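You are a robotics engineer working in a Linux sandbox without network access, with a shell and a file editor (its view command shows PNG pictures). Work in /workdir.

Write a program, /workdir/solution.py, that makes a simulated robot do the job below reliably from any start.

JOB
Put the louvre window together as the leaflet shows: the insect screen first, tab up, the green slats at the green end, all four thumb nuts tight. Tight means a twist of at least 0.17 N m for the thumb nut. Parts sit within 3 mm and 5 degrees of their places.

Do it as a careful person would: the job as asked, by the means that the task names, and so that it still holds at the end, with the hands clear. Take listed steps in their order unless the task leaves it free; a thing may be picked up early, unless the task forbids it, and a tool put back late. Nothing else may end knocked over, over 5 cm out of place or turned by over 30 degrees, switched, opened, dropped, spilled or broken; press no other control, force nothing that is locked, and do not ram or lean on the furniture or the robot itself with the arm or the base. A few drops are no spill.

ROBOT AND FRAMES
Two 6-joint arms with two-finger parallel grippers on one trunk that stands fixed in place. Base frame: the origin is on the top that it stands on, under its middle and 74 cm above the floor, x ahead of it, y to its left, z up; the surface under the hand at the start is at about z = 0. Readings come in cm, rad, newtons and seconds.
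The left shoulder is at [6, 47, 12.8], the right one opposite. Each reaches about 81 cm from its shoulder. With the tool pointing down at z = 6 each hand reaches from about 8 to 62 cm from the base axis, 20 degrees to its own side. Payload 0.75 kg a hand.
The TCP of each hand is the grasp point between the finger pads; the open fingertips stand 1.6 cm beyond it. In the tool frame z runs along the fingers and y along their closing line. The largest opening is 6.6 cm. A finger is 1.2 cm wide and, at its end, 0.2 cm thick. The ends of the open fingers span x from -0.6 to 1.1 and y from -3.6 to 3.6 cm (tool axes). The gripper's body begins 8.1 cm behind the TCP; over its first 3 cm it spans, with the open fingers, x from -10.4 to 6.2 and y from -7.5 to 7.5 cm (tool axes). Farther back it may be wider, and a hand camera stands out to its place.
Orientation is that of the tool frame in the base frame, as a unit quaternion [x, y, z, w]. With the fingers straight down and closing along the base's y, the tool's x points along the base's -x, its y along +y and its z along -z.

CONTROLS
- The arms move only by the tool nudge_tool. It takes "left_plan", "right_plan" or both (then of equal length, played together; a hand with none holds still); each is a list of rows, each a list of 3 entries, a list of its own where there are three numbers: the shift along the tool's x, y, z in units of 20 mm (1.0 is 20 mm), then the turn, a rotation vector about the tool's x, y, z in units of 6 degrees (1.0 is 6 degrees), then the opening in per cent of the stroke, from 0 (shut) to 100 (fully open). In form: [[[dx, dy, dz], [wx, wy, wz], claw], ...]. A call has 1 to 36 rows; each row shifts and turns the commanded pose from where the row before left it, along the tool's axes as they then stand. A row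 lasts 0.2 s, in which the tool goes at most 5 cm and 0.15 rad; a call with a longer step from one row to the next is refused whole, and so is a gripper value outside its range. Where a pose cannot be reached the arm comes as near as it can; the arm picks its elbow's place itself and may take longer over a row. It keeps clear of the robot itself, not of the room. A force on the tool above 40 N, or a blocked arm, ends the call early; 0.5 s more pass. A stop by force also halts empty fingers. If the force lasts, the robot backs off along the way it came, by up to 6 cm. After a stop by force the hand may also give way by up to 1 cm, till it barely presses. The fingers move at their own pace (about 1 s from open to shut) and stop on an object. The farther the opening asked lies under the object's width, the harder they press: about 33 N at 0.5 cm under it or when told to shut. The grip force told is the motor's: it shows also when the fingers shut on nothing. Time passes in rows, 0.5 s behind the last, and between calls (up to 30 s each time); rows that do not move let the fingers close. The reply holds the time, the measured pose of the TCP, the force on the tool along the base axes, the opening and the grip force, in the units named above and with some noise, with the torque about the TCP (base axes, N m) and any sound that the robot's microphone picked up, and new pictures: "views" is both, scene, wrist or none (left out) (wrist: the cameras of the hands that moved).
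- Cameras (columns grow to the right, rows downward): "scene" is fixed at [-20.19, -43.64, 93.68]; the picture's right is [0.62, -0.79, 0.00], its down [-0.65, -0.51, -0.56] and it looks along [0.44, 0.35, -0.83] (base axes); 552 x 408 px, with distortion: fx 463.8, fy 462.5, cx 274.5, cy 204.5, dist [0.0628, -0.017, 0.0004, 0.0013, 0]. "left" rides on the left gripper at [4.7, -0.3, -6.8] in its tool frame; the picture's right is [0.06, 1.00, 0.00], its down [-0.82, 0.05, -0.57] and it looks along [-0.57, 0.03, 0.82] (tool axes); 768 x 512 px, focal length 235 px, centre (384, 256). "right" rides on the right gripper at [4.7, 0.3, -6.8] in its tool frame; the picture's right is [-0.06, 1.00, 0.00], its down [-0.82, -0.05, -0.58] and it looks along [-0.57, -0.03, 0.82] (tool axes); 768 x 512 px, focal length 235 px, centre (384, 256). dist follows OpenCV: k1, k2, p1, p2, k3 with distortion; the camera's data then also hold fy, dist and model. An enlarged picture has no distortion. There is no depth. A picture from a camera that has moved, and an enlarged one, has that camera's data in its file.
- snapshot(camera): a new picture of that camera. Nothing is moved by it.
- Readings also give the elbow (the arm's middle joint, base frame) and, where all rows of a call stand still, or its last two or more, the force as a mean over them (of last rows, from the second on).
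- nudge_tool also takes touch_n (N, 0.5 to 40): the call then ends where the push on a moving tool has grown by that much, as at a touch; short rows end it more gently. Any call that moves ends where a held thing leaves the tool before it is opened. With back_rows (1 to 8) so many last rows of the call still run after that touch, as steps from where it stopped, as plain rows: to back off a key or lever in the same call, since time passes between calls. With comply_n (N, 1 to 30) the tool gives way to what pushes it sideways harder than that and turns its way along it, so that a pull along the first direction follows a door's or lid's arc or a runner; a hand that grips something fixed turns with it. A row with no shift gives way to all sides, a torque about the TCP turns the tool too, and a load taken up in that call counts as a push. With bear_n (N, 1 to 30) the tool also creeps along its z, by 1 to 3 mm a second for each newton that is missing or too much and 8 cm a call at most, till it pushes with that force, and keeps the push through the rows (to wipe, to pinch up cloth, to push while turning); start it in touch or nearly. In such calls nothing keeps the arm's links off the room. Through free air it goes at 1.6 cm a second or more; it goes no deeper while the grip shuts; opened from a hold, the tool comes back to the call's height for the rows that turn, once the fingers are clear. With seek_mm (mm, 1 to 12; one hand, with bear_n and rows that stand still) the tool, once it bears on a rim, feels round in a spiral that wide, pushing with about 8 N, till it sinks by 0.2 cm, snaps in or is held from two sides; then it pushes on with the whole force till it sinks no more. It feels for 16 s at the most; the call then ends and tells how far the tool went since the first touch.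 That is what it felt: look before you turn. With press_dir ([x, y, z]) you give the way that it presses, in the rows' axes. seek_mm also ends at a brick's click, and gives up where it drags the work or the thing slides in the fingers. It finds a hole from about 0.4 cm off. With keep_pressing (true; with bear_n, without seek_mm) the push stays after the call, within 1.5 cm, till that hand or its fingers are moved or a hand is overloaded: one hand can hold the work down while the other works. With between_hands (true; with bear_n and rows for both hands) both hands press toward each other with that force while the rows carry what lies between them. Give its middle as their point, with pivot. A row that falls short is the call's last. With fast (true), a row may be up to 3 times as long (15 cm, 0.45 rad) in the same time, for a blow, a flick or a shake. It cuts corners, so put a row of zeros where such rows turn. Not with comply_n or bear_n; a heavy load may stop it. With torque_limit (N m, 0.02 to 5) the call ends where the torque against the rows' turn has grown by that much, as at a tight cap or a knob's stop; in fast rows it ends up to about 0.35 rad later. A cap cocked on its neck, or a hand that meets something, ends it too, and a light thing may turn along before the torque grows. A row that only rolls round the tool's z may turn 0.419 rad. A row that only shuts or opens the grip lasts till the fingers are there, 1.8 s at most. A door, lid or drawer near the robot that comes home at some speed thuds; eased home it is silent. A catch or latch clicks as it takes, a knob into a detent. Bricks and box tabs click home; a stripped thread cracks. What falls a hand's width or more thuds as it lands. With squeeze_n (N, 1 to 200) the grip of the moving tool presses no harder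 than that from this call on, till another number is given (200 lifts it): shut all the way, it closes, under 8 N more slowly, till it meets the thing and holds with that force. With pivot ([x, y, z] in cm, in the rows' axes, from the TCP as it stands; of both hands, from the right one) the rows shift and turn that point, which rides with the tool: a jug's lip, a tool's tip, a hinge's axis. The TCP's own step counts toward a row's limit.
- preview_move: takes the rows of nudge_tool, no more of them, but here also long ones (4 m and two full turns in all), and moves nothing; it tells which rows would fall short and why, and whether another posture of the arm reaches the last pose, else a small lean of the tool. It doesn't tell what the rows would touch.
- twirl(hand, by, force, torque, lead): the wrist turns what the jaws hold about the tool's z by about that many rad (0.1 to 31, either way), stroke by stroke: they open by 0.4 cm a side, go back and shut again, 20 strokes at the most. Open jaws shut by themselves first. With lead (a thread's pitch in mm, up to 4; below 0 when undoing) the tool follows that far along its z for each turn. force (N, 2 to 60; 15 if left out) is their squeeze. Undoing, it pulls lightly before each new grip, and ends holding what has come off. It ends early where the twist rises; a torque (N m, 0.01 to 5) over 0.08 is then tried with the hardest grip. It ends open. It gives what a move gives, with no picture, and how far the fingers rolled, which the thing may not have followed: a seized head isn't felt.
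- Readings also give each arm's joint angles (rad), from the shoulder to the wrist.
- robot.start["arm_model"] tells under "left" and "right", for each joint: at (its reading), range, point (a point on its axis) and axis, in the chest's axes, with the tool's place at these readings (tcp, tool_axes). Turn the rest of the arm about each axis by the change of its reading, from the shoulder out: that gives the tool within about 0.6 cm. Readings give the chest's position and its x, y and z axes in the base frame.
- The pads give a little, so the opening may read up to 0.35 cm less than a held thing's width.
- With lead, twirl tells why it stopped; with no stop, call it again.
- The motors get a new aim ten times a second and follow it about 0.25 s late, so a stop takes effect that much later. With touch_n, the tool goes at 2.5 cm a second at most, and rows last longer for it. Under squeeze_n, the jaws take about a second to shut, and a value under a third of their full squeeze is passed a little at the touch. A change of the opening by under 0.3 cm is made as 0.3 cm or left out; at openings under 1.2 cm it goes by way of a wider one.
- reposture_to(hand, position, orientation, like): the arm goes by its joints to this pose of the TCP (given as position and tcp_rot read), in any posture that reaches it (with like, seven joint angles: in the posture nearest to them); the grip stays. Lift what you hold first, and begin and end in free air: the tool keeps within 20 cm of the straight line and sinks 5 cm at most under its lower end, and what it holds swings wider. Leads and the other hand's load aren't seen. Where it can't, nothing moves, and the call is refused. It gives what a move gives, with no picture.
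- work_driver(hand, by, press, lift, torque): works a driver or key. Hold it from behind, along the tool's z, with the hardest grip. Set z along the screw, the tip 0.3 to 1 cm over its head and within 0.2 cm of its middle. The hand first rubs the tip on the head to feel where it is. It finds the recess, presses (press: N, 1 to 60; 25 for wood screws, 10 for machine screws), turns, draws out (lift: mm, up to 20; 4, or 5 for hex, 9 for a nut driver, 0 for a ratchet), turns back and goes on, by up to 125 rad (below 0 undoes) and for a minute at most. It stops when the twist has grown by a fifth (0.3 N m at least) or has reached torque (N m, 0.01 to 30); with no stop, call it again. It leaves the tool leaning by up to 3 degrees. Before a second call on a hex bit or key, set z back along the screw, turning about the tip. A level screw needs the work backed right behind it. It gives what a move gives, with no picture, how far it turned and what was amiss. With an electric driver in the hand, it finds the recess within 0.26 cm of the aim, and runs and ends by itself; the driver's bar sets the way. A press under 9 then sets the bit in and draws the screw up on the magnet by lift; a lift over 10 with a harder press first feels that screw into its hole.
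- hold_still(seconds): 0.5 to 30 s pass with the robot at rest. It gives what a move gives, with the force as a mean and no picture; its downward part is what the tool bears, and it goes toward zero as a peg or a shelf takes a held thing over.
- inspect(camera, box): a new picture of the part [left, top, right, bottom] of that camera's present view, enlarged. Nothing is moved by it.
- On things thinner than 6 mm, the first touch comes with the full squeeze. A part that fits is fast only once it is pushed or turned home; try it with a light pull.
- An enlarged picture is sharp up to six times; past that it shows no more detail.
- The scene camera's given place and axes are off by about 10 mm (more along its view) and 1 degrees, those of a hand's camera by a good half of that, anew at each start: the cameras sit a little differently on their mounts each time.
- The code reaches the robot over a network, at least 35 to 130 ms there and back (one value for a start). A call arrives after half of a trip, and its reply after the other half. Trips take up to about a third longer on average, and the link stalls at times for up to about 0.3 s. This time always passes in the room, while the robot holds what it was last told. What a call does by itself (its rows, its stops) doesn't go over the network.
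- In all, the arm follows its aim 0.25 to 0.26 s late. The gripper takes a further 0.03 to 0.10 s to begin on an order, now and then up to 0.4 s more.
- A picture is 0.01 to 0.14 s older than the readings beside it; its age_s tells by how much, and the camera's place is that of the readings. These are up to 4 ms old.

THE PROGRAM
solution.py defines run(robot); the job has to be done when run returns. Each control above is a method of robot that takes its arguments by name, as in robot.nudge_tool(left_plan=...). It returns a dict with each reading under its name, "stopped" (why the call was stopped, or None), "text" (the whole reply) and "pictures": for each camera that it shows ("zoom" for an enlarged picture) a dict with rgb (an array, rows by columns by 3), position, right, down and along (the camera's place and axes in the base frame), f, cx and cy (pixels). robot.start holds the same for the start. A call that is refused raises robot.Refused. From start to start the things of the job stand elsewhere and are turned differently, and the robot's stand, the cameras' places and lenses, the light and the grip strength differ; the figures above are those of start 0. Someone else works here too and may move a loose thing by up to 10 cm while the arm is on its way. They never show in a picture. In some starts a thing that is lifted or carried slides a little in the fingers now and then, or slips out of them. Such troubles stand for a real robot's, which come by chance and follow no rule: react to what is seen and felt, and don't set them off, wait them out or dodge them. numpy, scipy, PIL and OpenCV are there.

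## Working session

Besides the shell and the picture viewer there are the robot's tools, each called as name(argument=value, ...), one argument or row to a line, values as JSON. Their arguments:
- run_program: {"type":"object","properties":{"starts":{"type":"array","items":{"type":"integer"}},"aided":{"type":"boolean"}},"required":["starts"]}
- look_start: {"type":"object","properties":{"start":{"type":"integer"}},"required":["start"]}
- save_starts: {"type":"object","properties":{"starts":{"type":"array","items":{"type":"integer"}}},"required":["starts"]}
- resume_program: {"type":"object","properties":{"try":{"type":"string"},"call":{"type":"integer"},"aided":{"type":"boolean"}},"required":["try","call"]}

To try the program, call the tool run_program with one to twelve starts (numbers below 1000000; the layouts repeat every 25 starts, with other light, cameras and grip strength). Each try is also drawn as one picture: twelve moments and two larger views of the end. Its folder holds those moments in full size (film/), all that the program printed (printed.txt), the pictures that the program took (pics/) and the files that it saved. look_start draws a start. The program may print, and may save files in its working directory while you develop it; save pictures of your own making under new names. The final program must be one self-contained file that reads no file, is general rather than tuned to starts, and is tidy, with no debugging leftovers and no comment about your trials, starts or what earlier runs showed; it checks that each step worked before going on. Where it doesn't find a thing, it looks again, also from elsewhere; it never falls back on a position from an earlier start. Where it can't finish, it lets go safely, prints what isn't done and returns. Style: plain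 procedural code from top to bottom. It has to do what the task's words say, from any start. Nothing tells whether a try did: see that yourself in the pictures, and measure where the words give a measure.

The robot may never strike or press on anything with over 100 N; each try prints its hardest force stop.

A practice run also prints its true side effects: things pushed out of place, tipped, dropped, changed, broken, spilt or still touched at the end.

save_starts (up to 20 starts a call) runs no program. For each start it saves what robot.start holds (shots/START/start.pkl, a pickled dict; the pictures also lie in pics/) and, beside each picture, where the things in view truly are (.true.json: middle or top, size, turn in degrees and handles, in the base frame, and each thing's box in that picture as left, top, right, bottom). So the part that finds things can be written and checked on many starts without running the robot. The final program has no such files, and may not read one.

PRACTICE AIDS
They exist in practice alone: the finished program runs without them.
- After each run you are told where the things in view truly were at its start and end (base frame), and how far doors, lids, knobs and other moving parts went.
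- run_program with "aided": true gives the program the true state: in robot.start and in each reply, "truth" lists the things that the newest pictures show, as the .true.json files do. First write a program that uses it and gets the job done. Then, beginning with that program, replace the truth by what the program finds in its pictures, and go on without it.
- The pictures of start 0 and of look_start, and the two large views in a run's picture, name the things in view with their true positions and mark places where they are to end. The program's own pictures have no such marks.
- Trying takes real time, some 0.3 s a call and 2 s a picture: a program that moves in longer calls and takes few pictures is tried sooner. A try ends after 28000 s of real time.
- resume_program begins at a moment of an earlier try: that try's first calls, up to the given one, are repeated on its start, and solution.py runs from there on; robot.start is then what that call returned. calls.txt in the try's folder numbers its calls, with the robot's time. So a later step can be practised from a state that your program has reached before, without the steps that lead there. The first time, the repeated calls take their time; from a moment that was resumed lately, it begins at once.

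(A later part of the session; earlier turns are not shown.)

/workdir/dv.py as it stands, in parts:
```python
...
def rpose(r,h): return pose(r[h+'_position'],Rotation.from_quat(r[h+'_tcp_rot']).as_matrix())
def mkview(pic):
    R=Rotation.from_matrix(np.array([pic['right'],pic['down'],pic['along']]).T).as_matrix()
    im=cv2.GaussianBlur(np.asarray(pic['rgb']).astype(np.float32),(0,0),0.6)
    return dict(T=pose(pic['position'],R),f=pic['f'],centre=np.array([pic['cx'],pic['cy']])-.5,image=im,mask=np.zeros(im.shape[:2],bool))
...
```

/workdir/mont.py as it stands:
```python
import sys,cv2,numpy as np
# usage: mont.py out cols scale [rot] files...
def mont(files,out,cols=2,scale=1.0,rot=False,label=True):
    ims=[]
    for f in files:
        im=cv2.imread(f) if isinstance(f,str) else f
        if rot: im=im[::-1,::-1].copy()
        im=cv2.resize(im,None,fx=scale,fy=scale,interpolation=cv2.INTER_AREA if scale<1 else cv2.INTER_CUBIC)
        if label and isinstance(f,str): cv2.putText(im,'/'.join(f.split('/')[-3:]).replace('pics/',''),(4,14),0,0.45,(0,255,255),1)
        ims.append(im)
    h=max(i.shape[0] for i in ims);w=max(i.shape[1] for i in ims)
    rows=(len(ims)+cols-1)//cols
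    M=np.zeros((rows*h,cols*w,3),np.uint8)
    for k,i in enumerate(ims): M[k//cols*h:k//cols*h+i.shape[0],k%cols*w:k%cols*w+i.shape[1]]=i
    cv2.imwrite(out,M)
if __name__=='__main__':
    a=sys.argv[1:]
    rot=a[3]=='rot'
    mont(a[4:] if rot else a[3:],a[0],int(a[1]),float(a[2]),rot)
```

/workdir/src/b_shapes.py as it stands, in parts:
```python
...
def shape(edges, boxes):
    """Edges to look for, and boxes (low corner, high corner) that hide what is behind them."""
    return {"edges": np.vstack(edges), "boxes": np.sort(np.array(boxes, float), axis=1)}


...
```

```bash
cd /workdir && cat src/c_vision.py dv.py t_finger.py
```

```text
# ---------------------------------------------------------------- pictures

def project(view, points):
    """Pixel places and depths of points of the base frame."""
    local = apply(inv(view["T"]), points)
    depth = np.maximum(local[..., 2], 1e-3)
    return local[..., :2] / depth[..., None] * view["f"] + view["centre"], local[..., 2]


def finger_pieces(tool, width):
    return [apply(tool, (np.array(piece) + EY * width / 2) * (1, side, 1))
            for piece in FINGER_PIECES for side in (1, -1)]


def cover(view, pieces, margin):
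    """Mask of the pixels that these convex pieces hide."""
    mask = np.zeros(view["image"].shape[:2], np.uint8)
    for piece in pieces:
        pixels, depth = project(view, piece)
        if (depth > 0.5).sum() > 2:
            hull = cv2.convexHull(np.clip(pixels[depth > 0.5], -9000, 9000).astype(np.int32))
            cv2.fillConvexPoly(mask, hull, 1)
            cv2.polylines(mask, [hull], True, 1, 2 * margin + 1)
    return mask.astype(bool)


def hidden(eye, points, things):
    """Which points have a box of one of these things between them and the eye."""
    out = np.zeros(len(points), bool)
    for thing in things:
        into = inv(thing["T"])
        start, ray = apply(into, eye), (points - eye) @ into[:3, :3].T
        ray = np.where(np.abs(ray) < 1e-9, 1e-9, ray)
        for low, high in thing["shape"]["boxes"]:
            a, b = (low + 0.04 - start) / ray, (high - 0.04 - start) / ray
            enter, leave = np.minimum(a, b).max(1), np.maximum(a, b).min(1)
            out |= (enter < leave) & (enter < 1) & (leave > 0)
    return out


def visible_edges(view, thing, things):
    """Place, pixel, pixel normal (toward the high side) and colour mix of each edge sample in sight."""
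    rows, R, eye = thing["shape"]["edges"], thing["T"][:3, :3], view["T"][:3, 3]
    places = apply(thing["T"], rows[:, :3])
    sight = unit(eye - places)
    front = [np.sum(rows[:, k:k + 3] @ R.T * sight, 1) > 0 for k in (6, 9)]
    pixels, depth = project(view, places)
    height, width = view["mask"].shape
    keep = np.where(rows[:, 16] > 0, front[0] ^ front[1], front[0] | front[1]) & (depth > 1)
    keep &= (pixels > 3).all(1) & (pixels < (width - 4, height - 4)).all(1)
    keep &= np.linalg.norm(np.cross(rows[:, 3:6] @ R.T, sight), axis=1) > 0.2
    keep[keep] = ~view["mask"][pixels[keep, 1].astype(int), pixels[keep, 0].astype(int)]
    keep[keep] = ~hidden(eye, places[keep], things)
    rows, places, pixels = rows[keep], places[keep], pixels[keep]
    along = unit(project(view, places + 0.01 * rows[:, 3:6] @ R.T)[0] - pixels)
    normals = along[:, ::-1] * (1, -1)
    inward = project(view, places + 0.01 * rows[:, 12:15] @ R.T)[0] - pixels
    normals *= np.where(np.sum(inward * normals, 1) < 0, -1, 1)[:, None]
    return places, pixels, normals, rows[:, 15].astype(int)


def edge_candidates(view, pixels, normals, mixes, reach):
    """Offsets (pixels) and strengths (0 to 1) of the best colour steps across each sample."""
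    steps = np.arange(-reach - 2, reach + 3)
    line_up = pixels[:, None] + steps[:, None] * normals[:, None]
    profile = 0
    for aside in (-1.5, 0, 1.5):
        grid = (line_up + aside * (normals[:, None, ::-1] * (1, -1))).astype(np.float32)
        profile = profile + cv2.remap(view["image"], grid, None, cv2.INTER_CUBIC, borderMode=cv2.BORDER_REPLICATE) / 3
    blocked = cv2.remap(view["mask"].view(np.uint8), line_up.astype(np.float32), None, cv2.INTER_NEAREST, borderValue=1)
    slope = profile[:, 2:] - profile[:, :-2]
    step = np.where(mixes[:, None] == ANY, np.linalg.norm(slope, axis=2) * 0.58,
                    np.einsum("nkc,nc->nk", slope, MIXES[mixes]))
    before, here, after = step[:, :-2], step[:, 1:-1], step[:, 2:]
    contrast = np.maximum(here, 0) / (profile[:, 2:-2].mean(2) + 30)
    strength = np.where((here >= before) & (here > after) & (blocked[:, 2:-2] == 0),
                        contrast ** 2 / (contrast ** 2 + 0.1 ** 2), 0)
    offset = steps[2:-2] + 0.5 * (after - before) / np.maximum(2 * here - before - after, 1e-6)
    best = np.argsort(-strength, axis=1)[:, :2 + reach // 5]
    return np.clip(np.take_along_axis(offset, best, 1), -99, 99), np.take_along_axis(strength, best, 1)


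def freedom(movers, about, shift, tilt):
    """Lets the movers go together, by about so much along and round the axes of the pose `about`."""
    spread = np.concatenate([np.broadcast_to(shift, 3), np.broadcast_to(tilt, 3)])
    basis = np.kron(np.eye(2), about[:3, :3]) * spread
    return {"movers": movers, "origin": about[:3, 3].copy(), "basis": basis[:, spread > 0]}


def linearise(views, sought, things, freedoms, reach):
    """For all samples: how each freedom moves them across their edge, their candidates, and whose they are."""
    blocks = []
    for v, view in enumerate(views):
        axes, eye = view["T"][:3, :3], view["T"][:3, 3]
        for t, thing in enumerate(sought):
            places, pixels, normals, mixes = visible_edges(view, thing, things)
            if not len(places):
                continue
            depth = (places - eye) @ axes[:, 2]
            tip = -np.sum(normals * (pixels - view["centre"]), 1)
            pull = np.column_stack([normals * view["f"], tip]) @ axes.T / depth[:, None]
            columns = []
            for free in freedoms:
                sign = sum((mover is thing) - (mover is view) for mover in free["movers"])
                columns.append(sign * np.hstack([pull, np.cross(places - free["origin"], pull)]) @ free["basis"])
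            offsets, strengths = edge_candidates(view, pixels, normals, mixes, reach)
            blocks.append((np.hstack(columns), offsets, strengths, np.full(len(places), t), np.full(len(places), v)))
    return [np.concatenate(part) for part in zip(*blocks)]


def climb(rates, offsets, strengths, guesses, done, widths):
    """Moves each guess uphill while the catch round the edges narrows; gives guesses, scores and matches."""
    for width in widths:
        for _ in range(3):
            miss = offsets - (guesses @ rates.T)[:, :, None]
            match = strengths * np.exp(-0.5 * (miss / width) ** 2)
            weight = match / np.maximum(match.sum(2, keepdims=True), 1.0) / max(width, 1.2) ** 2
            normal = (rates.T * weight.sum(2)[:, None]) @ rates + np.eye(len(done))
            force = (weight * miss).sum(2) @ rates - guesses - done
            guesses = guesses + np.linalg.solve(normal, force[..., None])[..., 0]
    match = match.max(2)
    return guesses, match.sum(1) - 2 * ((guesses + done) ** 2).sum(1), match


def fit(views, sought, freedoms, others=(), reach=12):
    """Moves cameras and things within their freedoms till the edges of the sought things lie on those in the
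    pictures. Gives, for each sought thing, the share of its edge samples that match and their number."""
    things = list(sought) + list(others)
    done = np.zeros(sum(free["basis"].shape[1] for free in freedoms))
    rounds = [(reach, 24), (max(reach // 2, 4), 12), (4, 1), (3, 1)]
    for span, tries in rounds if reach > 4 else rounds[2:]:
        samples = linearise(views, sought, things, freedoms, span)
        if not samples:
            return [(0.0, 0)] * len(sought)
        rates, offsets, strengths, owner, _ = samples
        guesses = np.zeros((tries, len(done)))
        if tries > 1:
            cloud = np.random.default_rng(span).normal(size=(600, len(done)))
            cloud *= min(1.0, 0.4 * span / (np.sqrt(np.mean((cloud @ rates.T) ** 2)) + 1e-9))
            few = slice(None, None, max(1, len(rates) // 250))
            miss = offsets[few] - (cloud @ rates[few].T)[:, :, None]
            worth = (strengths[few] * np.exp(-0.5 * (miss / (span / 6)) ** 2)).max(2).sum(1)
            guesses[1:] = cloud[np.argsort(-worth)[:tries - 1]]
        widths = np.geomspace(span / 4, 1.0, 4) if tries > 1 else (1.0, 0.7)
        guesses, scores, match = climb(rates, offsets, strengths, guesses, done, widths)
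        step, match = guesses[scores.argmax()], match[scores.argmax()]
        done += step
        for free in freedoms:
            twist, step = free["basis"] @ step[:free["basis"].shape[1]], step[free["basis"].shape[1]:]
            R = turn(twist[3:])
            motion = pose(free["origin"] + twist[:3] - R @ free["origin"], R)
            for mover in free["movers"]:
                mover["T"] = motion @ mover["T"]
    return [(match[owner == t].sum() / max((owner == t).sum(), 1), int((owner == t).sum())) for t in range(len(sought))]
import pickle,glob,json,time,os
for _f in ['a_base','b_shapes','c_vision']: exec(open(f'/workdir/src/{_f}.py').read())
from mont import mont
np.set_printoptions(precision=2,suppress=True,linewidth=200)
def rpose(r,h): return pose(r[h+'_position'],Rotation.from_quat(r[h+'_tcp_rot']).as_matrix())
def mkview(pic):
    R=Rotation.from_matrix(np.array([pic['right'],pic['down'],pic['along']]).T).as_matrix()
    im=cv2.GaussianBlur(np.asarray(pic['rgb']).astype(np.float32),(0,0),0.6)
    return dict(T=pose(pic['position'],R),f=pic['f'],centre=np.array([pic['cx'],pic['cy']])-.5,image=im,mask=np.zeros(im.shape[:2],bool))
def draw(view,sought,others=(),scale=1.0,rot=True):
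    im=(255*(view['image'].clip(0,255)/255)**0.7).astype(np.uint8)[:,:,::-1].copy()
    im[view['mask']]=im[view['mask']]//2+np.array([40,0,0],np.uint8)
    im=cv2.resize(im,None,fx=scale,fy=scale,interpolation=cv2.INTER_CUBIC)
    for t in sought:
        P,px,n,m=visible_edges(view,t,list(sought)+list(others))
        if not len(P): continue
        o,s=edge_candidates(view,px,n,m,3);mt=(s*np.exp(-.5*(o/0.8)**2)).max(1)
        for p,k in zip(px,mt):
            cv2.circle(im,tuple((((p+.5)*scale-.5)*16).astype(int)),int(14),(0,255,0) if k>.4 else (0,0,255),-1,cv2.LINE_AA,4)
    return im[::-1,::-1].copy() if rot else im
from dv import *
from scipy.optimize import least_squares
def finger_shape(width,E):
    rows=[]
    for s in (1,-1):
        for a,b,out in E:
            a,b=[(np.array(p)+EY*width/2)*(1,s,1) for p in (a,b)]
            rows.append(line(a,b,[np.array([1.,0,-1])],-out*s,DARK,step=0.15))
    return {'edges':np.vstack(rows),'boxes':[]}
if __name__=='__main__':
  ims=[];out=[]
  for k in [0,1,2,3,4,5,6,7,8,9,10,11,12,13,14,16,20,24]:
    s=pickle.load(open(f'shots/{k}/start.pkl','rb'))
    for h in ['left','right']:
        tool=rpose(s,h);best=None
        th=dict(T=tool,shape=finger_shape(s[h+'_width'],FINGER_EDGES))
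        for dz in (-1,0,1):
            v=mkview(s['pictures'][h]);T0=v['T'].copy();v['T']=v['T']@pose((0,0,dz))
            q=fit([v],[th],[freedom([v],v['T'],(.6,.6,.6),0)],reach=50)
            q=fit([v],[th],[freedom([v],v['T'],.2,.6*DEG)],reach=6)
            if best is None or q[0][0]>best[0]: best=(q[0][0],v)
        v=best[1];d=inv(T0)@v['T']
        print(k,h,round(best[0],2),d[:3,3],rotvec(d[:3,:3])/DEG,(inv(tool)@v['T'])[:3,3]); out.append(d[:3,3])
        v['mask']=cover(v,finger_pieces(tool,s[h+'_width']),0)
        im=draw(v,[]);v['mask'][:]=0
        if k<3: ims.append(cv2.addWeighted(im,.6,draw(v,[th]),.4,0))
  print(np.mean(out,0),np.std(out,0))
  mont(ims,'v/a.png',2,0.9)
```

```bash
cd /workdir && cat dev0.py kin.py kin2.py mont.py; sed -n 1,40p geo0.py; nproc; free -g
```

```text
import numpy as np, pickle, os, time
from scipy.spatial.transform import Rotation as Rot
np.set_printoptions(precision=2,suppress=True,linewidth=200)
DOWN=np.diag([-1.,1,-1])
def Rz(a): return Rot.from_euler('z',a,degrees=True).as_matrix()
def Ry(a): return Rot.from_euler('y',a,degrees=True).as_matrix()
def Rx(a): return Rot.from_euler('x',a,degrees=True).as_matrix()
def pose(r,h): return np.array(r[h+'_position']),Rot.from_quat(r[h+'_tcp_rot']).as_matrix()
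class Arm:
    def __init__(s,robot,h):
        s.robot=robot;s.h=h;s.p,s.R=pose(robot.start,h);s.g=100;s.r=robot.start
    def rows(s,p,R,step=2.5,rstep=0.12,g=None,n=None):
        if g is not None: s.g=g
        rv=Rot.from_matrix(s.R.T@R).as_rotvec()
        n=n or max(1,int(np.ceil(max(np.linalg.norm(p-s.p)/step,np.linalg.norm(rv)/rstep))))
        d=(p-s.p)/n; out=[]; Rc=s.R
        for i in range(n):
            out.append([list(Rc.T@d/2),list(np.degrees(rv/n)/6),s.g]); Rc=Rc@Rot.from_rotvec(rv/n).as_matrix()
        s.p=np.array(p,float);s.R=R
        return out
    def go(s,p,R,views=None,hold=0,step=2.5,g=None,n=None,**k):
        rows=s.rows(np.array(p,float),R,step,g=g,n=n)+[[[0,0,0],[0,0,0],s.g]]*hold
        while rows:
            kk=dict(k)
            if views and len(rows)<=36: kk['views']=views
            s.r=s.robot.nudge_tool(**{s.h+'_plan':rows[:36]},**kk); rows=rows[36:]
        s.rep()
        return s.r
    def rep(s):
        p,R=pose(s.r,s.h)
        print(s.h,'t',s.r['time'],'cmd',s.p,'err',p-s.p,'rot',np.degrees(Rot.from_matrix(R@s.R.T).as_rotvec()),'F',s.r[s.h+'_ft_force'],'T',s.r[s.h+'_torque'],'w',s.r[s.h+'_width'],s.r['stopped'])
exec(open('/workdir/kin.py').read())
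SH={'left':np.array([6,47,12.8]),'right':np.array([6,-47,12.8])}
def reach(h,p,R): return np.linalg.norm(np.array(p)-19.97*R[:,2]-SH[h])
_go=Arm.go
def go(s,p,R,**k):
    assert reach(s.h,p,R)<60.0,('reach',p,reach(s.h,p,R))
    return _go(s,p,R,**k)
Arm.go=go
def zoom(robot,h,pic,P,mag):
    d=np.array(P)-pic['position'];z=d@pic['along']
    u=pic['cx']+pic['f']*(d@pic['right'])/z;v=pic['cy']+pic['f']*(d@pic['down'])/z
    H,W=pic['rgb'].shape[:2];w=W/mag/2;hh=H/mag/2
    u=np.clip(u,w,W-w);v=np.clip(v,hh,H-hh)
    return robot.inspect(camera=h,box=[int(u-w),int(v-hh),int(u+w),int(v+hh)])
import numpy as np
from scipy.spatial.transform import Rotation as Rot
JI=[0,1,3,4,5,6]
def expm(v): return Rot.from_rotvec(v).as_matrix()
def logm(R): return Rot.from_matrix(R).as_rotvec()
def fk(m,q,chest=np.array([0,0,12.8]),jac=False):
    R=np.eye(3);p=chest.copy();ax=[];pt=[]
    for k,j in enumerate(JI):
        a=np.array(m['axis'][j]);a=a/np.linalg.norm(a);c=np.array(m['point'][j])
        ax.append(R@a);pt.append(R@c+p)
        E=expm(a*(q[k]-m['at'][j]))
        p=p+R@(c-E@c);R=R@E
    P=R@np.array(m['tcp'])+p
    T=Rot.from_matrix(np.array(m['tool_axes']).T).as_matrix()
    if jac:
        return P,R@T,np.array([np.r_[np.cross(a,P-c),a] for a,c in zip(ax,pt)]).T
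    return P,R@T
import numpy as np
from scipy.spatial.transform import Rotation as Rot
JI=[0,1,3,4,5,6]
SH={'left':np.array([6,47,12.8]),'right':np.array([6,-47,12.8])}
def expm(v): return Rot.from_rotvec(v).as_matrix()
def logm(R): return Rot.from_matrix(R).as_rotvec()
def pose(r,h): return np.array(r[h+'_position']),Rot.from_quat(r[h+'_tcp_rot']).as_matrix()
from kin import fk
def ik(m,p,R,q):
    for i in range(30):
        P,Rm,J=fk(m,q,jac=True); d=np.linalg.solve(J,np.r_[p-P,logm(R@Rm.T)]);q=q+d/max(1,np.abs(d).max()/0.3)
        if np.abs(d).max()<1e-7: break
    return q
import sys,cv2,numpy as np
# usage: mont.py out cols scale [rot] files...
def mont(files,out,cols=2,scale=1.0,rot=False,label=True):
    ims=[]
    for f in files:
        im=cv2.imread(f) if isinstance(f,str) else f
        if rot: im=im[::-1,::-1].copy()
        im=cv2.resize(im,None,fx=scale,fy=scale,interpolation=cv2.INTER_AREA if scale<1 else cv2.INTER_CUBIC)
        if label and isinstance(f,str): cv2.putText(im,'/'.join(f.split('/')[-3:]).replace('pics/',''),(4,14),0,0.45,(0,255,255),1)
        ims.append(im)
    h=max(i.shape[0] for i in ims);w=max(i.shape[1] for i in ims)
    rows=(len(ims)+cols-1)//cols
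    M=np.zeros((rows*h,cols*w,3),np.uint8)
    for k,i in enumerate(ims): M[k//cols*h:k//cols*h+i.shape[0],k%cols*w:k%cols*w+i.shape[1]]=i
    cv2.imwrite(out,M)
if __name__=='__main__':
    a=sys.argv[1:]
    rot=a[3]=='rot'
    mont(a[4:] if rot else a[3:],a[0],int(a[1]),float(a[2]),rot)
import pickle,numpy as np,cv2
from scipy.optimize import least_squares
from kin import *
np.set_printoptions(precision=3,suppress=True,linewidth=200)
log=pickle.load(open('runs/009_start0/log.pkl','rb'))
pics=[list(r['pictures'].values())[0] for r in log]
names='004 005 006 007 008 009 011 012 013 014 015 018 019 020 023 024 025 028 029 030 031 033 037 038 039 040 042 044 045 046 047 049 050 052 053'.split()
PIC=dict(zip(names,pics))
P0=dict(L=13.3,W=11,H=7,vb=8.8,vl=7.9,zc=6.5,zl=2.0,hr=4.5,ui=12.5,vg=7.0,zg=0.3,us=10.3,vs=9.45,pitch=3.8,
 a0=-12.2,a1=-11.0,b0=-12.2,b1=-11.0,z0=7,z1=6.5,e0u=-7.5,e0z=2.3,e1u=-7.2,e1z=2.6,k0u=-11.2,k0z=6.0,k1u=-11,k1z=6.3)
def pts(p):
    g=type('o',(),p)
    L,W,H,vb,vl,zc,zl,hr,ui,vg,zg,us,vs,t=[p[k] for k in 'L W H vb vl zc zl hr ui vg zg us vs pitch'.split()]
    return {
 '011':[((-L,W,H),(226,206)),((-L,vb,H),(214,271)),((-L,vl,zc),(208,300)),((-L,vl,hr),(236,374)),((-ui,vl,hr),(266,374)),((-ui,vl,zl),(284,417)),((-ui,vl,zg),(293,452)),((-us,vs,8.8),(358,189)),
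   ((g.a1,vb,H),(304,268)),((g.b1,vl,zc),(304,296)),((g.b0,vl,zc),(261,297)),((g.a1+t,vb,H),(484,262)),((g.b1+t,vl,zc),(483,290)),((g.a1+2*t,vb,H),(662,255)),((g.b1+2*t,vl,zc),(659,283)),
   ((g.e0u,vl,g.e0z),(449,406)),((g.e1u,vl,g.e1z),(460,400)),((g.e0u+t,vl,g.e0z),(594,398)),((g.e1u+t,vl,g.e1z),(605,392))],
 '007':[((g.a1+2*t,vb,H),(203,225)),((g.b1+2*t,vl,zc),(204,253)),((g.a0+2*t,vb,H),(147,227)),((g.b0+2*t,vl,zc),(146,255)),
   ((g.a1+3*t,vb,H),(445,218)),((g.b1+3*t,vl,zc),(443,246)),((g.a0+3*t,vb,H),(390,220)),((g.b0+3*t,vl,zc),(390,248)),((g.a1+4*t,vb,H),(678,207)),
   ((g.k1u+2*t,vl,g.k1z),(208,268)),((g.k1u+3*t,vl,g.k1z),(446,260)),((g.k0u+2*t,vl,g.k0z),(177,271)),
   ((g.e0u+t,vl,g.e0z),(194,451)),((g.e1u+t,vl,g.e1z),(209,442)),((g.e0u+2*t,vl,g.e0z),(403,441)),((g.e1u+2*t,vl,g.e1z),(417,432)),((g.e0u+3*t,vl,g.e0z),(605,431)),((g.e1u+3*t,vl,g.e1z),(620,421))],
 '005':[((-us,vs,8.8),(146,194)),((us,vs,8.8),(610,174)),((L,W,H),(660,181)),((g.e1u,vl,g.e1z),(229,313)),((g.e1u+t,vl,g.e1z),(308,308)),((g.e1u+2*t,vl,g.e1z),(387,304)),((g.e1u+4*t,vl,g.e1z),(540,295)),((g.a1+t,vb,H),(216,232)),((g.a1+5*t,vb,H),(570,215))],
 '013':[((L,W,H),(493,206)),((L,vb,H),(510,257)),((us,vs,8.8),(397,194)),((g.a1+5*t,vb,H),(328,264)),((g.b1+5*t,vl,zc),(326,286)),((g.a1+4*t,vb,H),(171,271)),((g.e1u+3*t,vl,g.e1z),(168,402)),((g.e1u+4*t,vl,g.e1z),(303,395)),((ui,vl,zg),(452,438))],
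 '020':[((-L,-W,H),(458,207)),((-L,-vb,H),(355,211)),((-L,-vl,zc),(312,226)),((-L,-vl,hr),(316,311)),((-ui,-vl,hr),(315,290)),((-L,-vl,zl),(320,371)),((-L,-vb,zl),(353,370)),((-L,-vl,0),(322,424)),((-L,-W,0),(430,416)),((-us,-vs,8.8),(372,74)),((ui,-vl,zg),(304,73)),((ui,-vg,zg),(288,74))],
 '024':[((L,-W,H),(425,185)),((L,-vb,H),(345,187)),((L,-vl,zc),(314,189)),((us,-vs,8.8),(390,237)),((L,-vl,hr),(314,257)),((ui,-vl,zg),(317,354)),((ui,-vg,zg),(287,356)),((g.a1+5*t,-vb,H),(361,343)),((g.b1+5*t,-vl,zc),(326,347))],
 '025':[((-L,W,H),(222,386)),((-L,vb,H),(248,385)),((-L,-W,H),(475,367)),((-L,-vb,H),(452,369)),((L,-W,H),(443,111)),((L,-vb,H),(426,112)),((L,vb,H),(259,116)),((-us,vs,8.8),(233,348)),((-us,-vs,8.8),(461,333)),((us,-vs,8.8),(438,128)),((ui,vg,zg),(297,160)),((ui,-vg,zg),(404,157))],
 }
free=[k for k in P0 if k not in('L','W')]
ims=list(pts(P0))
def cams(x):
    out={}
    for i,n in enumerate(ims):
        pic=PIC[n];d=x[6*i:6*i+6]
        C=np.array([pic['right'],pic['down'],pic['along']]).T
        out[n]=(expm(d[3:])@C,pic['position']-[33.8,-4.6,0]+d[:3])
    return out
def res(x,show=False):
    p=dict(P0);p.update(zip(free,x[6*len(ims):]));o=[]
    for n,(C,c) in cams(x).items():
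        pic=PIC[n]
2
               total        used        free      shared  buff/cache   available
Mem:               3           0           3           0           0           3
Swap:              0           0           0
```

```bash
cd /workdir && python3 t_finger.py 2>&1 | tail -40; python3 mont.py v/b.png 2 1.0 rot runs/009_start0/pics/0{49,50,52,53}*.png; ls runs/009_start0/pics | head -80
```

```text
0 left 0.43 [-0.27  0.34 -0.88] [-0.26 -0.75 -1.37] [ 4.96 -0.51 -7.73]
0 right 0.37 [-0.2   0.71 -1.23] [-0.09  0.7   1.13] [ 4.79  0.15 -8.18]
1 left 0.34 [0.06 0.68 0.57] [-0.72  1.21  1.15] [ 3.79 -0.22 -6.72]
1 right 0.39 [-0.95  0.55  1.05] [ 1.6   0.04 -0.25] [ 3.77 -0.79 -6.21]
2 left 0.52 [ 0.08 -0.34  0.56] [ 0.76 -1.31 -1.92] [ 4.72 -0.15 -6.15]
2 right 0.48 [ 0.14  0.43 -0.21] [ 1.17 -1.45 -1.37] [ 4.45  0.49 -7.2 ]
3 left 0.32 [-0.38  0.99  0.06] [-0.96  0.58  0.19] [ 3.98 -0.61 -7.23]
3 right 0.39 [-0.01  0.48  0.43] [-0.13 -1.15 -1.8 ] [ 4.15  0.29 -6.69]
4 left 0.48 [-0.11 -0.06  0.74] [ 2.16  0.19 -0.2 ] [ 4.28 -0.33 -6.16]
4 right 0.38 [ 0.13  0.56 -1.42] [-0.25 -1.19 -1.01] [ 5.    0.38 -8.27]
5 left 0.29 [0.55 0.58 0.22] [-0.51 -0.18 -0.27] [ 4.19  0.23 -6.96]
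5 right 0.33 [ 0.06  0.46 -1.12] [-1.02  1.04  0.84] [ 5.04  0.38 -7.97]
6 left 0.31 [0.21 0.28 0.02] [ 0.37 -0.03 -0.08] [ 4.42 -0.07 -6.91]
6 right 0.47 [0.09 0.94 0.16] [ 2.19 -0.16 -0.31] [ 3.81  0.22 -7.19]
7 left 0.44 [ 0.83  0.52 -0.48] [-0.18 -0.96 -0.76] [ 4.59  0.59 -7.47]
7 right 0.31 [ 0.44  0.47 -0.9 ] [-0.4  -1.02 -1.01] [ 4.73  0.7  -7.78]
8 left 0.45 [-0.62  0.38 -0.35] [0.27 1.34 1.24] [ 4.53 -0.96 -7.28]
8 right 0.36 [ 0.02  0.45 -0.55] [-0.88  1.16  1.28] [ 4.71  0.2  -7.44]
9 left 0.43 [ 0.05  0.2  -0.31] [-0.17 -1.18 -1.54] [ 4.76 -0.17 -7.16]
9 right 0.38 [ 0.14 -0.16 -0.76] [-0.14  1.09  1.19] [ 5.19  0.53 -7.28]
10 left 0.39 [ 0.3   0.27 -0.16] [-0.65 -1.1  -1.38] [ 4.62 -0.03 -7.09]
10 right 0.33 [-0.12  0.9   0.08] [-1.01  0.85  0.94] [ 3.99  0.15 -7.23]
11 left 0.4 [-0.07  0.52  0.51] [-0.79 -1.09 -1.73] [ 3.92 -0.35 -6.69]
11 right 0.42 [0.25 0.3  0.03] [-0.43  0.76  1.11] [ 4.42  0.45 -6.88]
12 left 0.43 [ 0.42  0.21 -0.1 ] [ 0.29 -0.99 -1.  ] [ 4.63  0.08 -7.  ]
12 right 0.43 [ 0.25  0.52 -1.36] [ 1.28 -0.21 -0.37] [ 5.06  0.56 -8.13]
13 left 0.41 [ 0.55  0.68 -0.89] [-0.61 -1.   -0.81] [ 4.76  0.23 -7.92]
13 right 0.37 [-0.38  0.76 -0.55] [-0.64  0.89  1.02] [ 4.47 -0.05 -7.63]
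14 left 0.41 [-0.19  1.03 -0.4 ] [-0.65  0.98  1.29] [ 4.14 -0.45 -7.73]
14 right 0.28 [0.26 1.19 0.09] [-0.3  -0.68 -0.95] [ 3.7   0.56 -7.36]
16 left 0.41 [ 0.15 -0.62  0.12] [-0.74  0.91  0.35] [ 5.1  -0.18 -6.35]
16 right 0.4 [ 0.14  0.46 -0.63] [0.02 0.93 1.39] [ 4.64  0.35 -7.52]
20 left 0.43 [-0.31  0.04  0.28] [0.37 1.33 1.75] [ 4.45 -0.62 -6.57]
20 right 0.26 [-0.07  0.64 -0.48] [ 1.09 -0.23 -0.13] [ 4.49  0.14 -7.52]
24 left 0.39 [-0.12  0.31 -0.35] [-0.56  1.1   1.3 ] [ 4.67 -0.42 -7.28]
24 right 0.41 [ 0.1   0.6  -1.01] [-0.73 -0.96 -1.03] [ 4.84  0.41 -7.96]
[ 0.04  0.45 -0.26] [0.33 0.37 0.61]
000_left.json
000_left.png
000_right.json
000_right.png
000_scene.json
000_scene.png
004_right.json
004_right.png
005_zoom.json
005_zoom.png
006_right.json
006_right.png
007_zoom.json
007_zoom.png
008_zoom.json
008_zoom.png
009_right.json
009_right.png
011_zoom.json
011_zoom.png
012_right.json
012_right.png
013_zoom.json
013_zoom.png
014_right.json
014_right.png
015_zoom.json
015_zoom.png
018_right.json
018_right.png
019_right.json
019_right.png
020_zoom.json
020_zoom.png
023_right.json
023_right.png
024_zoom.json
024_zoom.png
025_right.json
025_right.png
028_right.json
028_right.png
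029_zoom.json
029_zoom.png
030_right.json
030_right.png
031_right.json
031_right.png
033_zoom.json
033_zoom.png
037_left.json
037_left.png
038_left.json
038_left.png
039_zoom.json
039_zoom.png
040_left.json
040_left.png
042_zoom.json
042_zoom.png
044_scene.json
044_scene.png
045_zoom.json
045_zoom.png
046_zoom.json
046_zoom.png
047_zoom.json
047_zoom.png
049_left.json
049_left.png
050_left.json
050_left.png
052_left.json
052_left.png
053_left.json
053_left.png
```

View /workdir/start0/pics/000_scene.png

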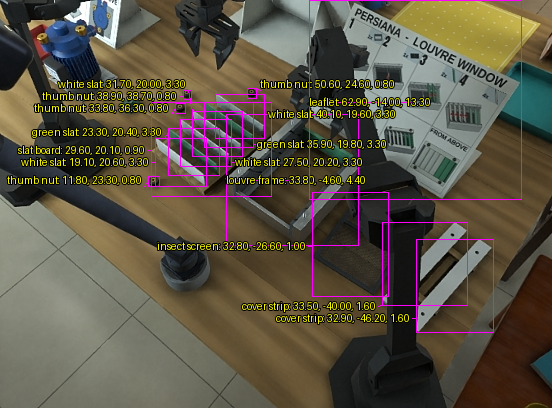

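View /workdir/v/b.png

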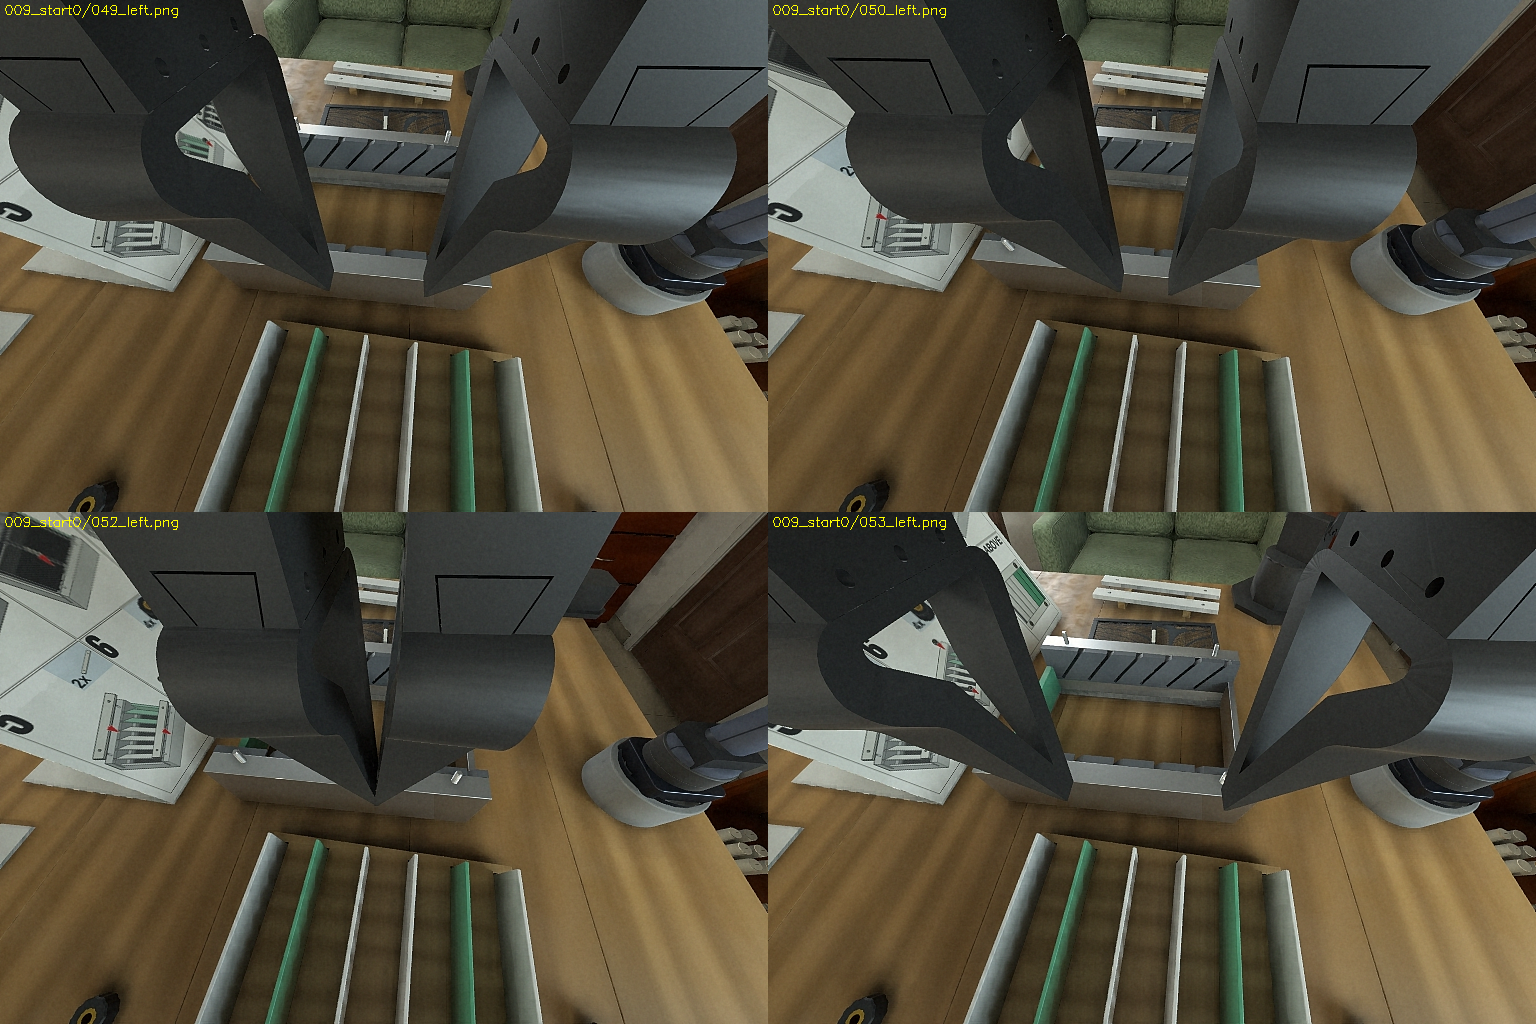

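View /workdir/v/a.png

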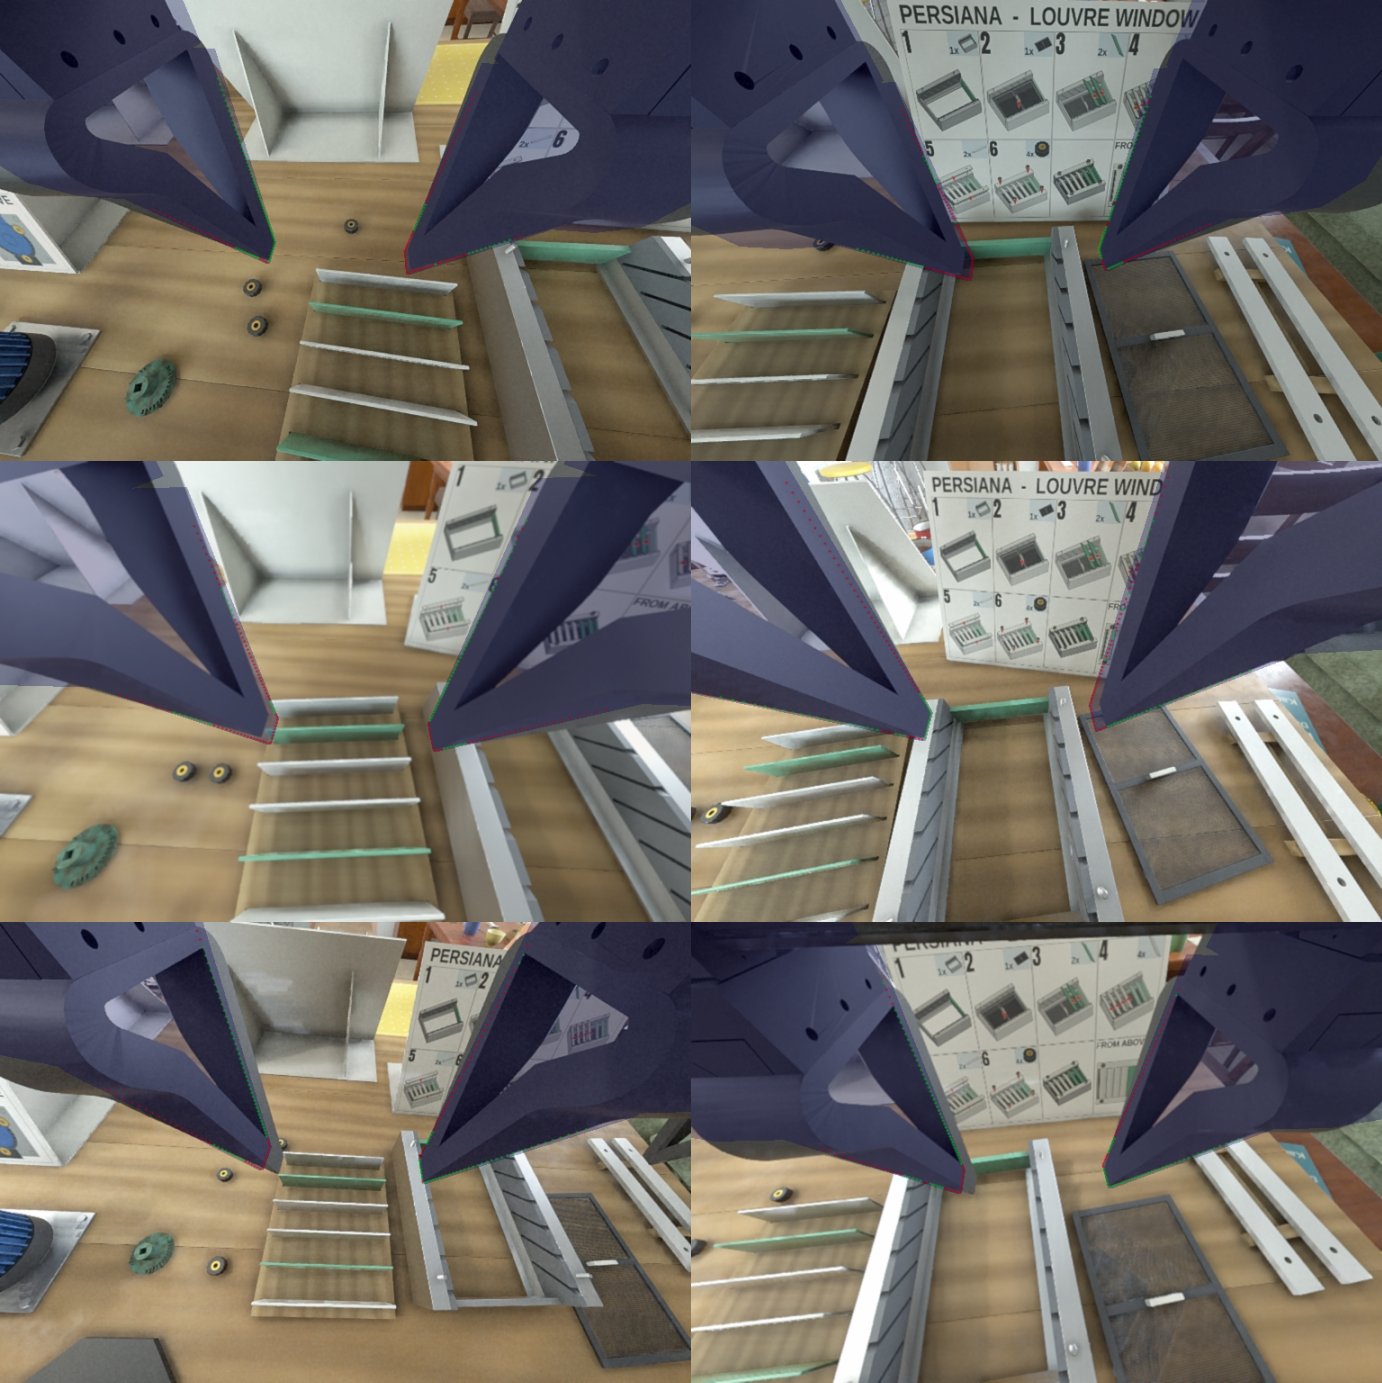

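```bash
cd /workdir && cat > t.py <<'E'
from dv import *
ims=[]
for k in [0,1,2,3,4,5,6,7,8,9,10,11,12,13,14,16,20,24]:
    s=pickle.load(open(f'shots/{k}/start.pkl','rb'))
    print(k,[(h,s['pictures'][h]['f'],s['pictures'][h]['cx'],s['pictures'][h]['cy'],s['pictures'][h]['rgb'].shape[:2],s['pictures'][h].get('dist'),s[h+'_width'],(inv(rpose(s,h))@mkview(s['pictures'][h])['T'])[:3,3]) for h in ['left','right']])
    if k in (0,1,4,8):
        im=s['pictures']['left']['rgb'][::-1,::-1,::-1]
        im=(255*(im/255.)**.6).astype(np.uint8)
        ims.append(cv2.resize(im[200:350,230:540],None,fx=2.5,fy=2.5,interpolation=cv2.INTER_CUBIC))
print(s['pictures']['left'].keys())
mont(ims,'v/a.png',2,1)
E
python3 t.py
```

```text
0 [('left', 234.6, 384.0, 256.0, (512, 768), None, 6.59, array([ 4.75, -0.22, -6.81])), ('right', 234.6, 384.0, 256.0, (512, 768), None, 6.59, array([ 4.65,  0.34, -6.76]))]
1 [('left', 234.6, 384.0, 256.0, (512, 768), None, 6.59, array([ 4.66, -0.34, -6.8 ])), ('right', 234.6, 384.0, 256.0, (512, 768), None, 6.59, array([ 4.76,  0.22, -6.75]))]
2 [('left', 234.6, 384.0, 256.0, (512, 768), None, 6.6, array([ 4.75, -0.23, -6.8 ])), ('right', 234.6, 384.0, 256.0, (512, 768), None, 6.6, array([ 4.68,  0.36, -6.78]))]
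3 [('left', 234.6, 384.0, 256.0, (512, 768), None, 6.6, array([ 4.85, -0.29, -6.71])), ('right', 234.6, 384.0, 256.0, (512, 768), None, 6.6, array([ 4.79,  0.34, -6.77]))]
4 [('left', 234.6, 384.0, 256.0, (512, 768), None, 6.61, array([ 4.65, -0.24, -6.8 ])), ('right', 234.6, 384.0, 256.0, (512, 768), None, 6.61, array([ 4.65,  0.22, -6.79]))]
5 [('left', 234.6, 384.0, 256.0, (512, 768), None, 6.6, array([ 4.75, -0.35, -6.81])), ('right', 234.6, 384.0, 256.0, (512, 768), None, 6.6, array([ 4.77,  0.3 , -6.79]))]
6 [('left', 234.6, 384.0, 256.0, (512, 768), None, 6.6, array([ 4.64, -0.28, -6.77])), ('right', 234.6, 384.0, 256.0, (512, 768), None, 6.6, array([ 4.68,  0.17, -6.78]))]
7 [('left', 234.6, 384.0, 256.0, (512, 768), None, 6.6, array([ 4.68, -0.25, -6.78])), ('right', 234.6, 384.0, 256.0, (512, 768), None, 6.6, array([ 4.63,  0.25, -6.78]))]
8 [('left', 234.6, 384.0, 256.0, (512, 768), None, 6.6, array([ 4.67, -0.35, -6.78])), ('right', 234.6, 384.0, 256.0, (512, 768), None, 6.6, array([ 4.76,  0.19, -6.72]))]
9 [('left', 234.6, 384.0, 256.0, (512, 768), None, 6.6, array([ 4.74, -0.22, -6.79])), ('right', 234.6, 384.0, 256.0, (512, 768), None, 6.6, array([ 4.63,  0.36, -6.75]))]
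10 [('left', 234.6, 384.0, 256.0, (512, 768), None, 6.61, array([ 4.72, -0.33, -6.81])), ('right', 234.6, 384.0, 256.0, (512, 768), None, 6.61, array([ 4.76,  0.32, -6.77]))]
11 [('left', 234.6, 384.0, 256.0, (512, 768), None, 6.6, array([ 4.65, -0.32, -6.8 ])), ('right', 234.6, 384.0, 256.0, (512, 768), None, 6.6, array([ 4.7 ,  0.21, -6.73]))]
12 [('left', 234.6, 384.0, 256.0, (512, 768), None, 6.59, array([ 4.72, -0.34, -6.8 ])), ('right', 234.6, 384.0, 256.0, (512, 768), None, 6.59, array([ 4.73,  0.29, -6.71]))]
13 [('left', 234.6, 384.0, 256.0, (512, 768), None, 6.6, array([ 4.76, -0.32, -6.8 ])), ('right', 234.6, 384.0, 256.0, (512, 768), None, 6.6, array([ 4.76,  0.34, -6.74]))]
14 [('left', 234.6, 384.0, 256.0, (512, 768), None, 6.59, array([ 4.76, -0.3 , -6.8 ])), ('right', 234.6, 384.0, 256.0, (512, 768), None, 6.59, array([ 4.74,  0.36, -6.75]))]
16 [('left', 234.6, 384.0, 256.0, (512, 768), None, 6.59, array([ 4.66, -0.3 , -6.8 ])), ('right', 234.6, 384.0, 256.0, (512, 768), None, 6.59, array([ 4.66,  0.21, -6.74]))]
20 [('left', 234.6, 384.0, 256.0, (512, 768), None, 6.6, array([ 4.66, -0.32, -6.78])), ('right', 234.6, 384.0, 256.0, (512, 768), None, 6.6, array([ 4.73,  0.22, -6.75]))]
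24 [('left', 234.6, 384.0, 256.0, (512, 768), None, 6.6, array([ 4.72, -0.3 , -6.81])), ('right', 234.6, 384.0, 256.0, (512, 768), None, 6.6, array([ 4.75,  0.31, -6.78]))]
dict_keys(['position', 'right', 'down', 'along', 'f', 'cx', 'cy', 'age_s', 'rgb'])
```

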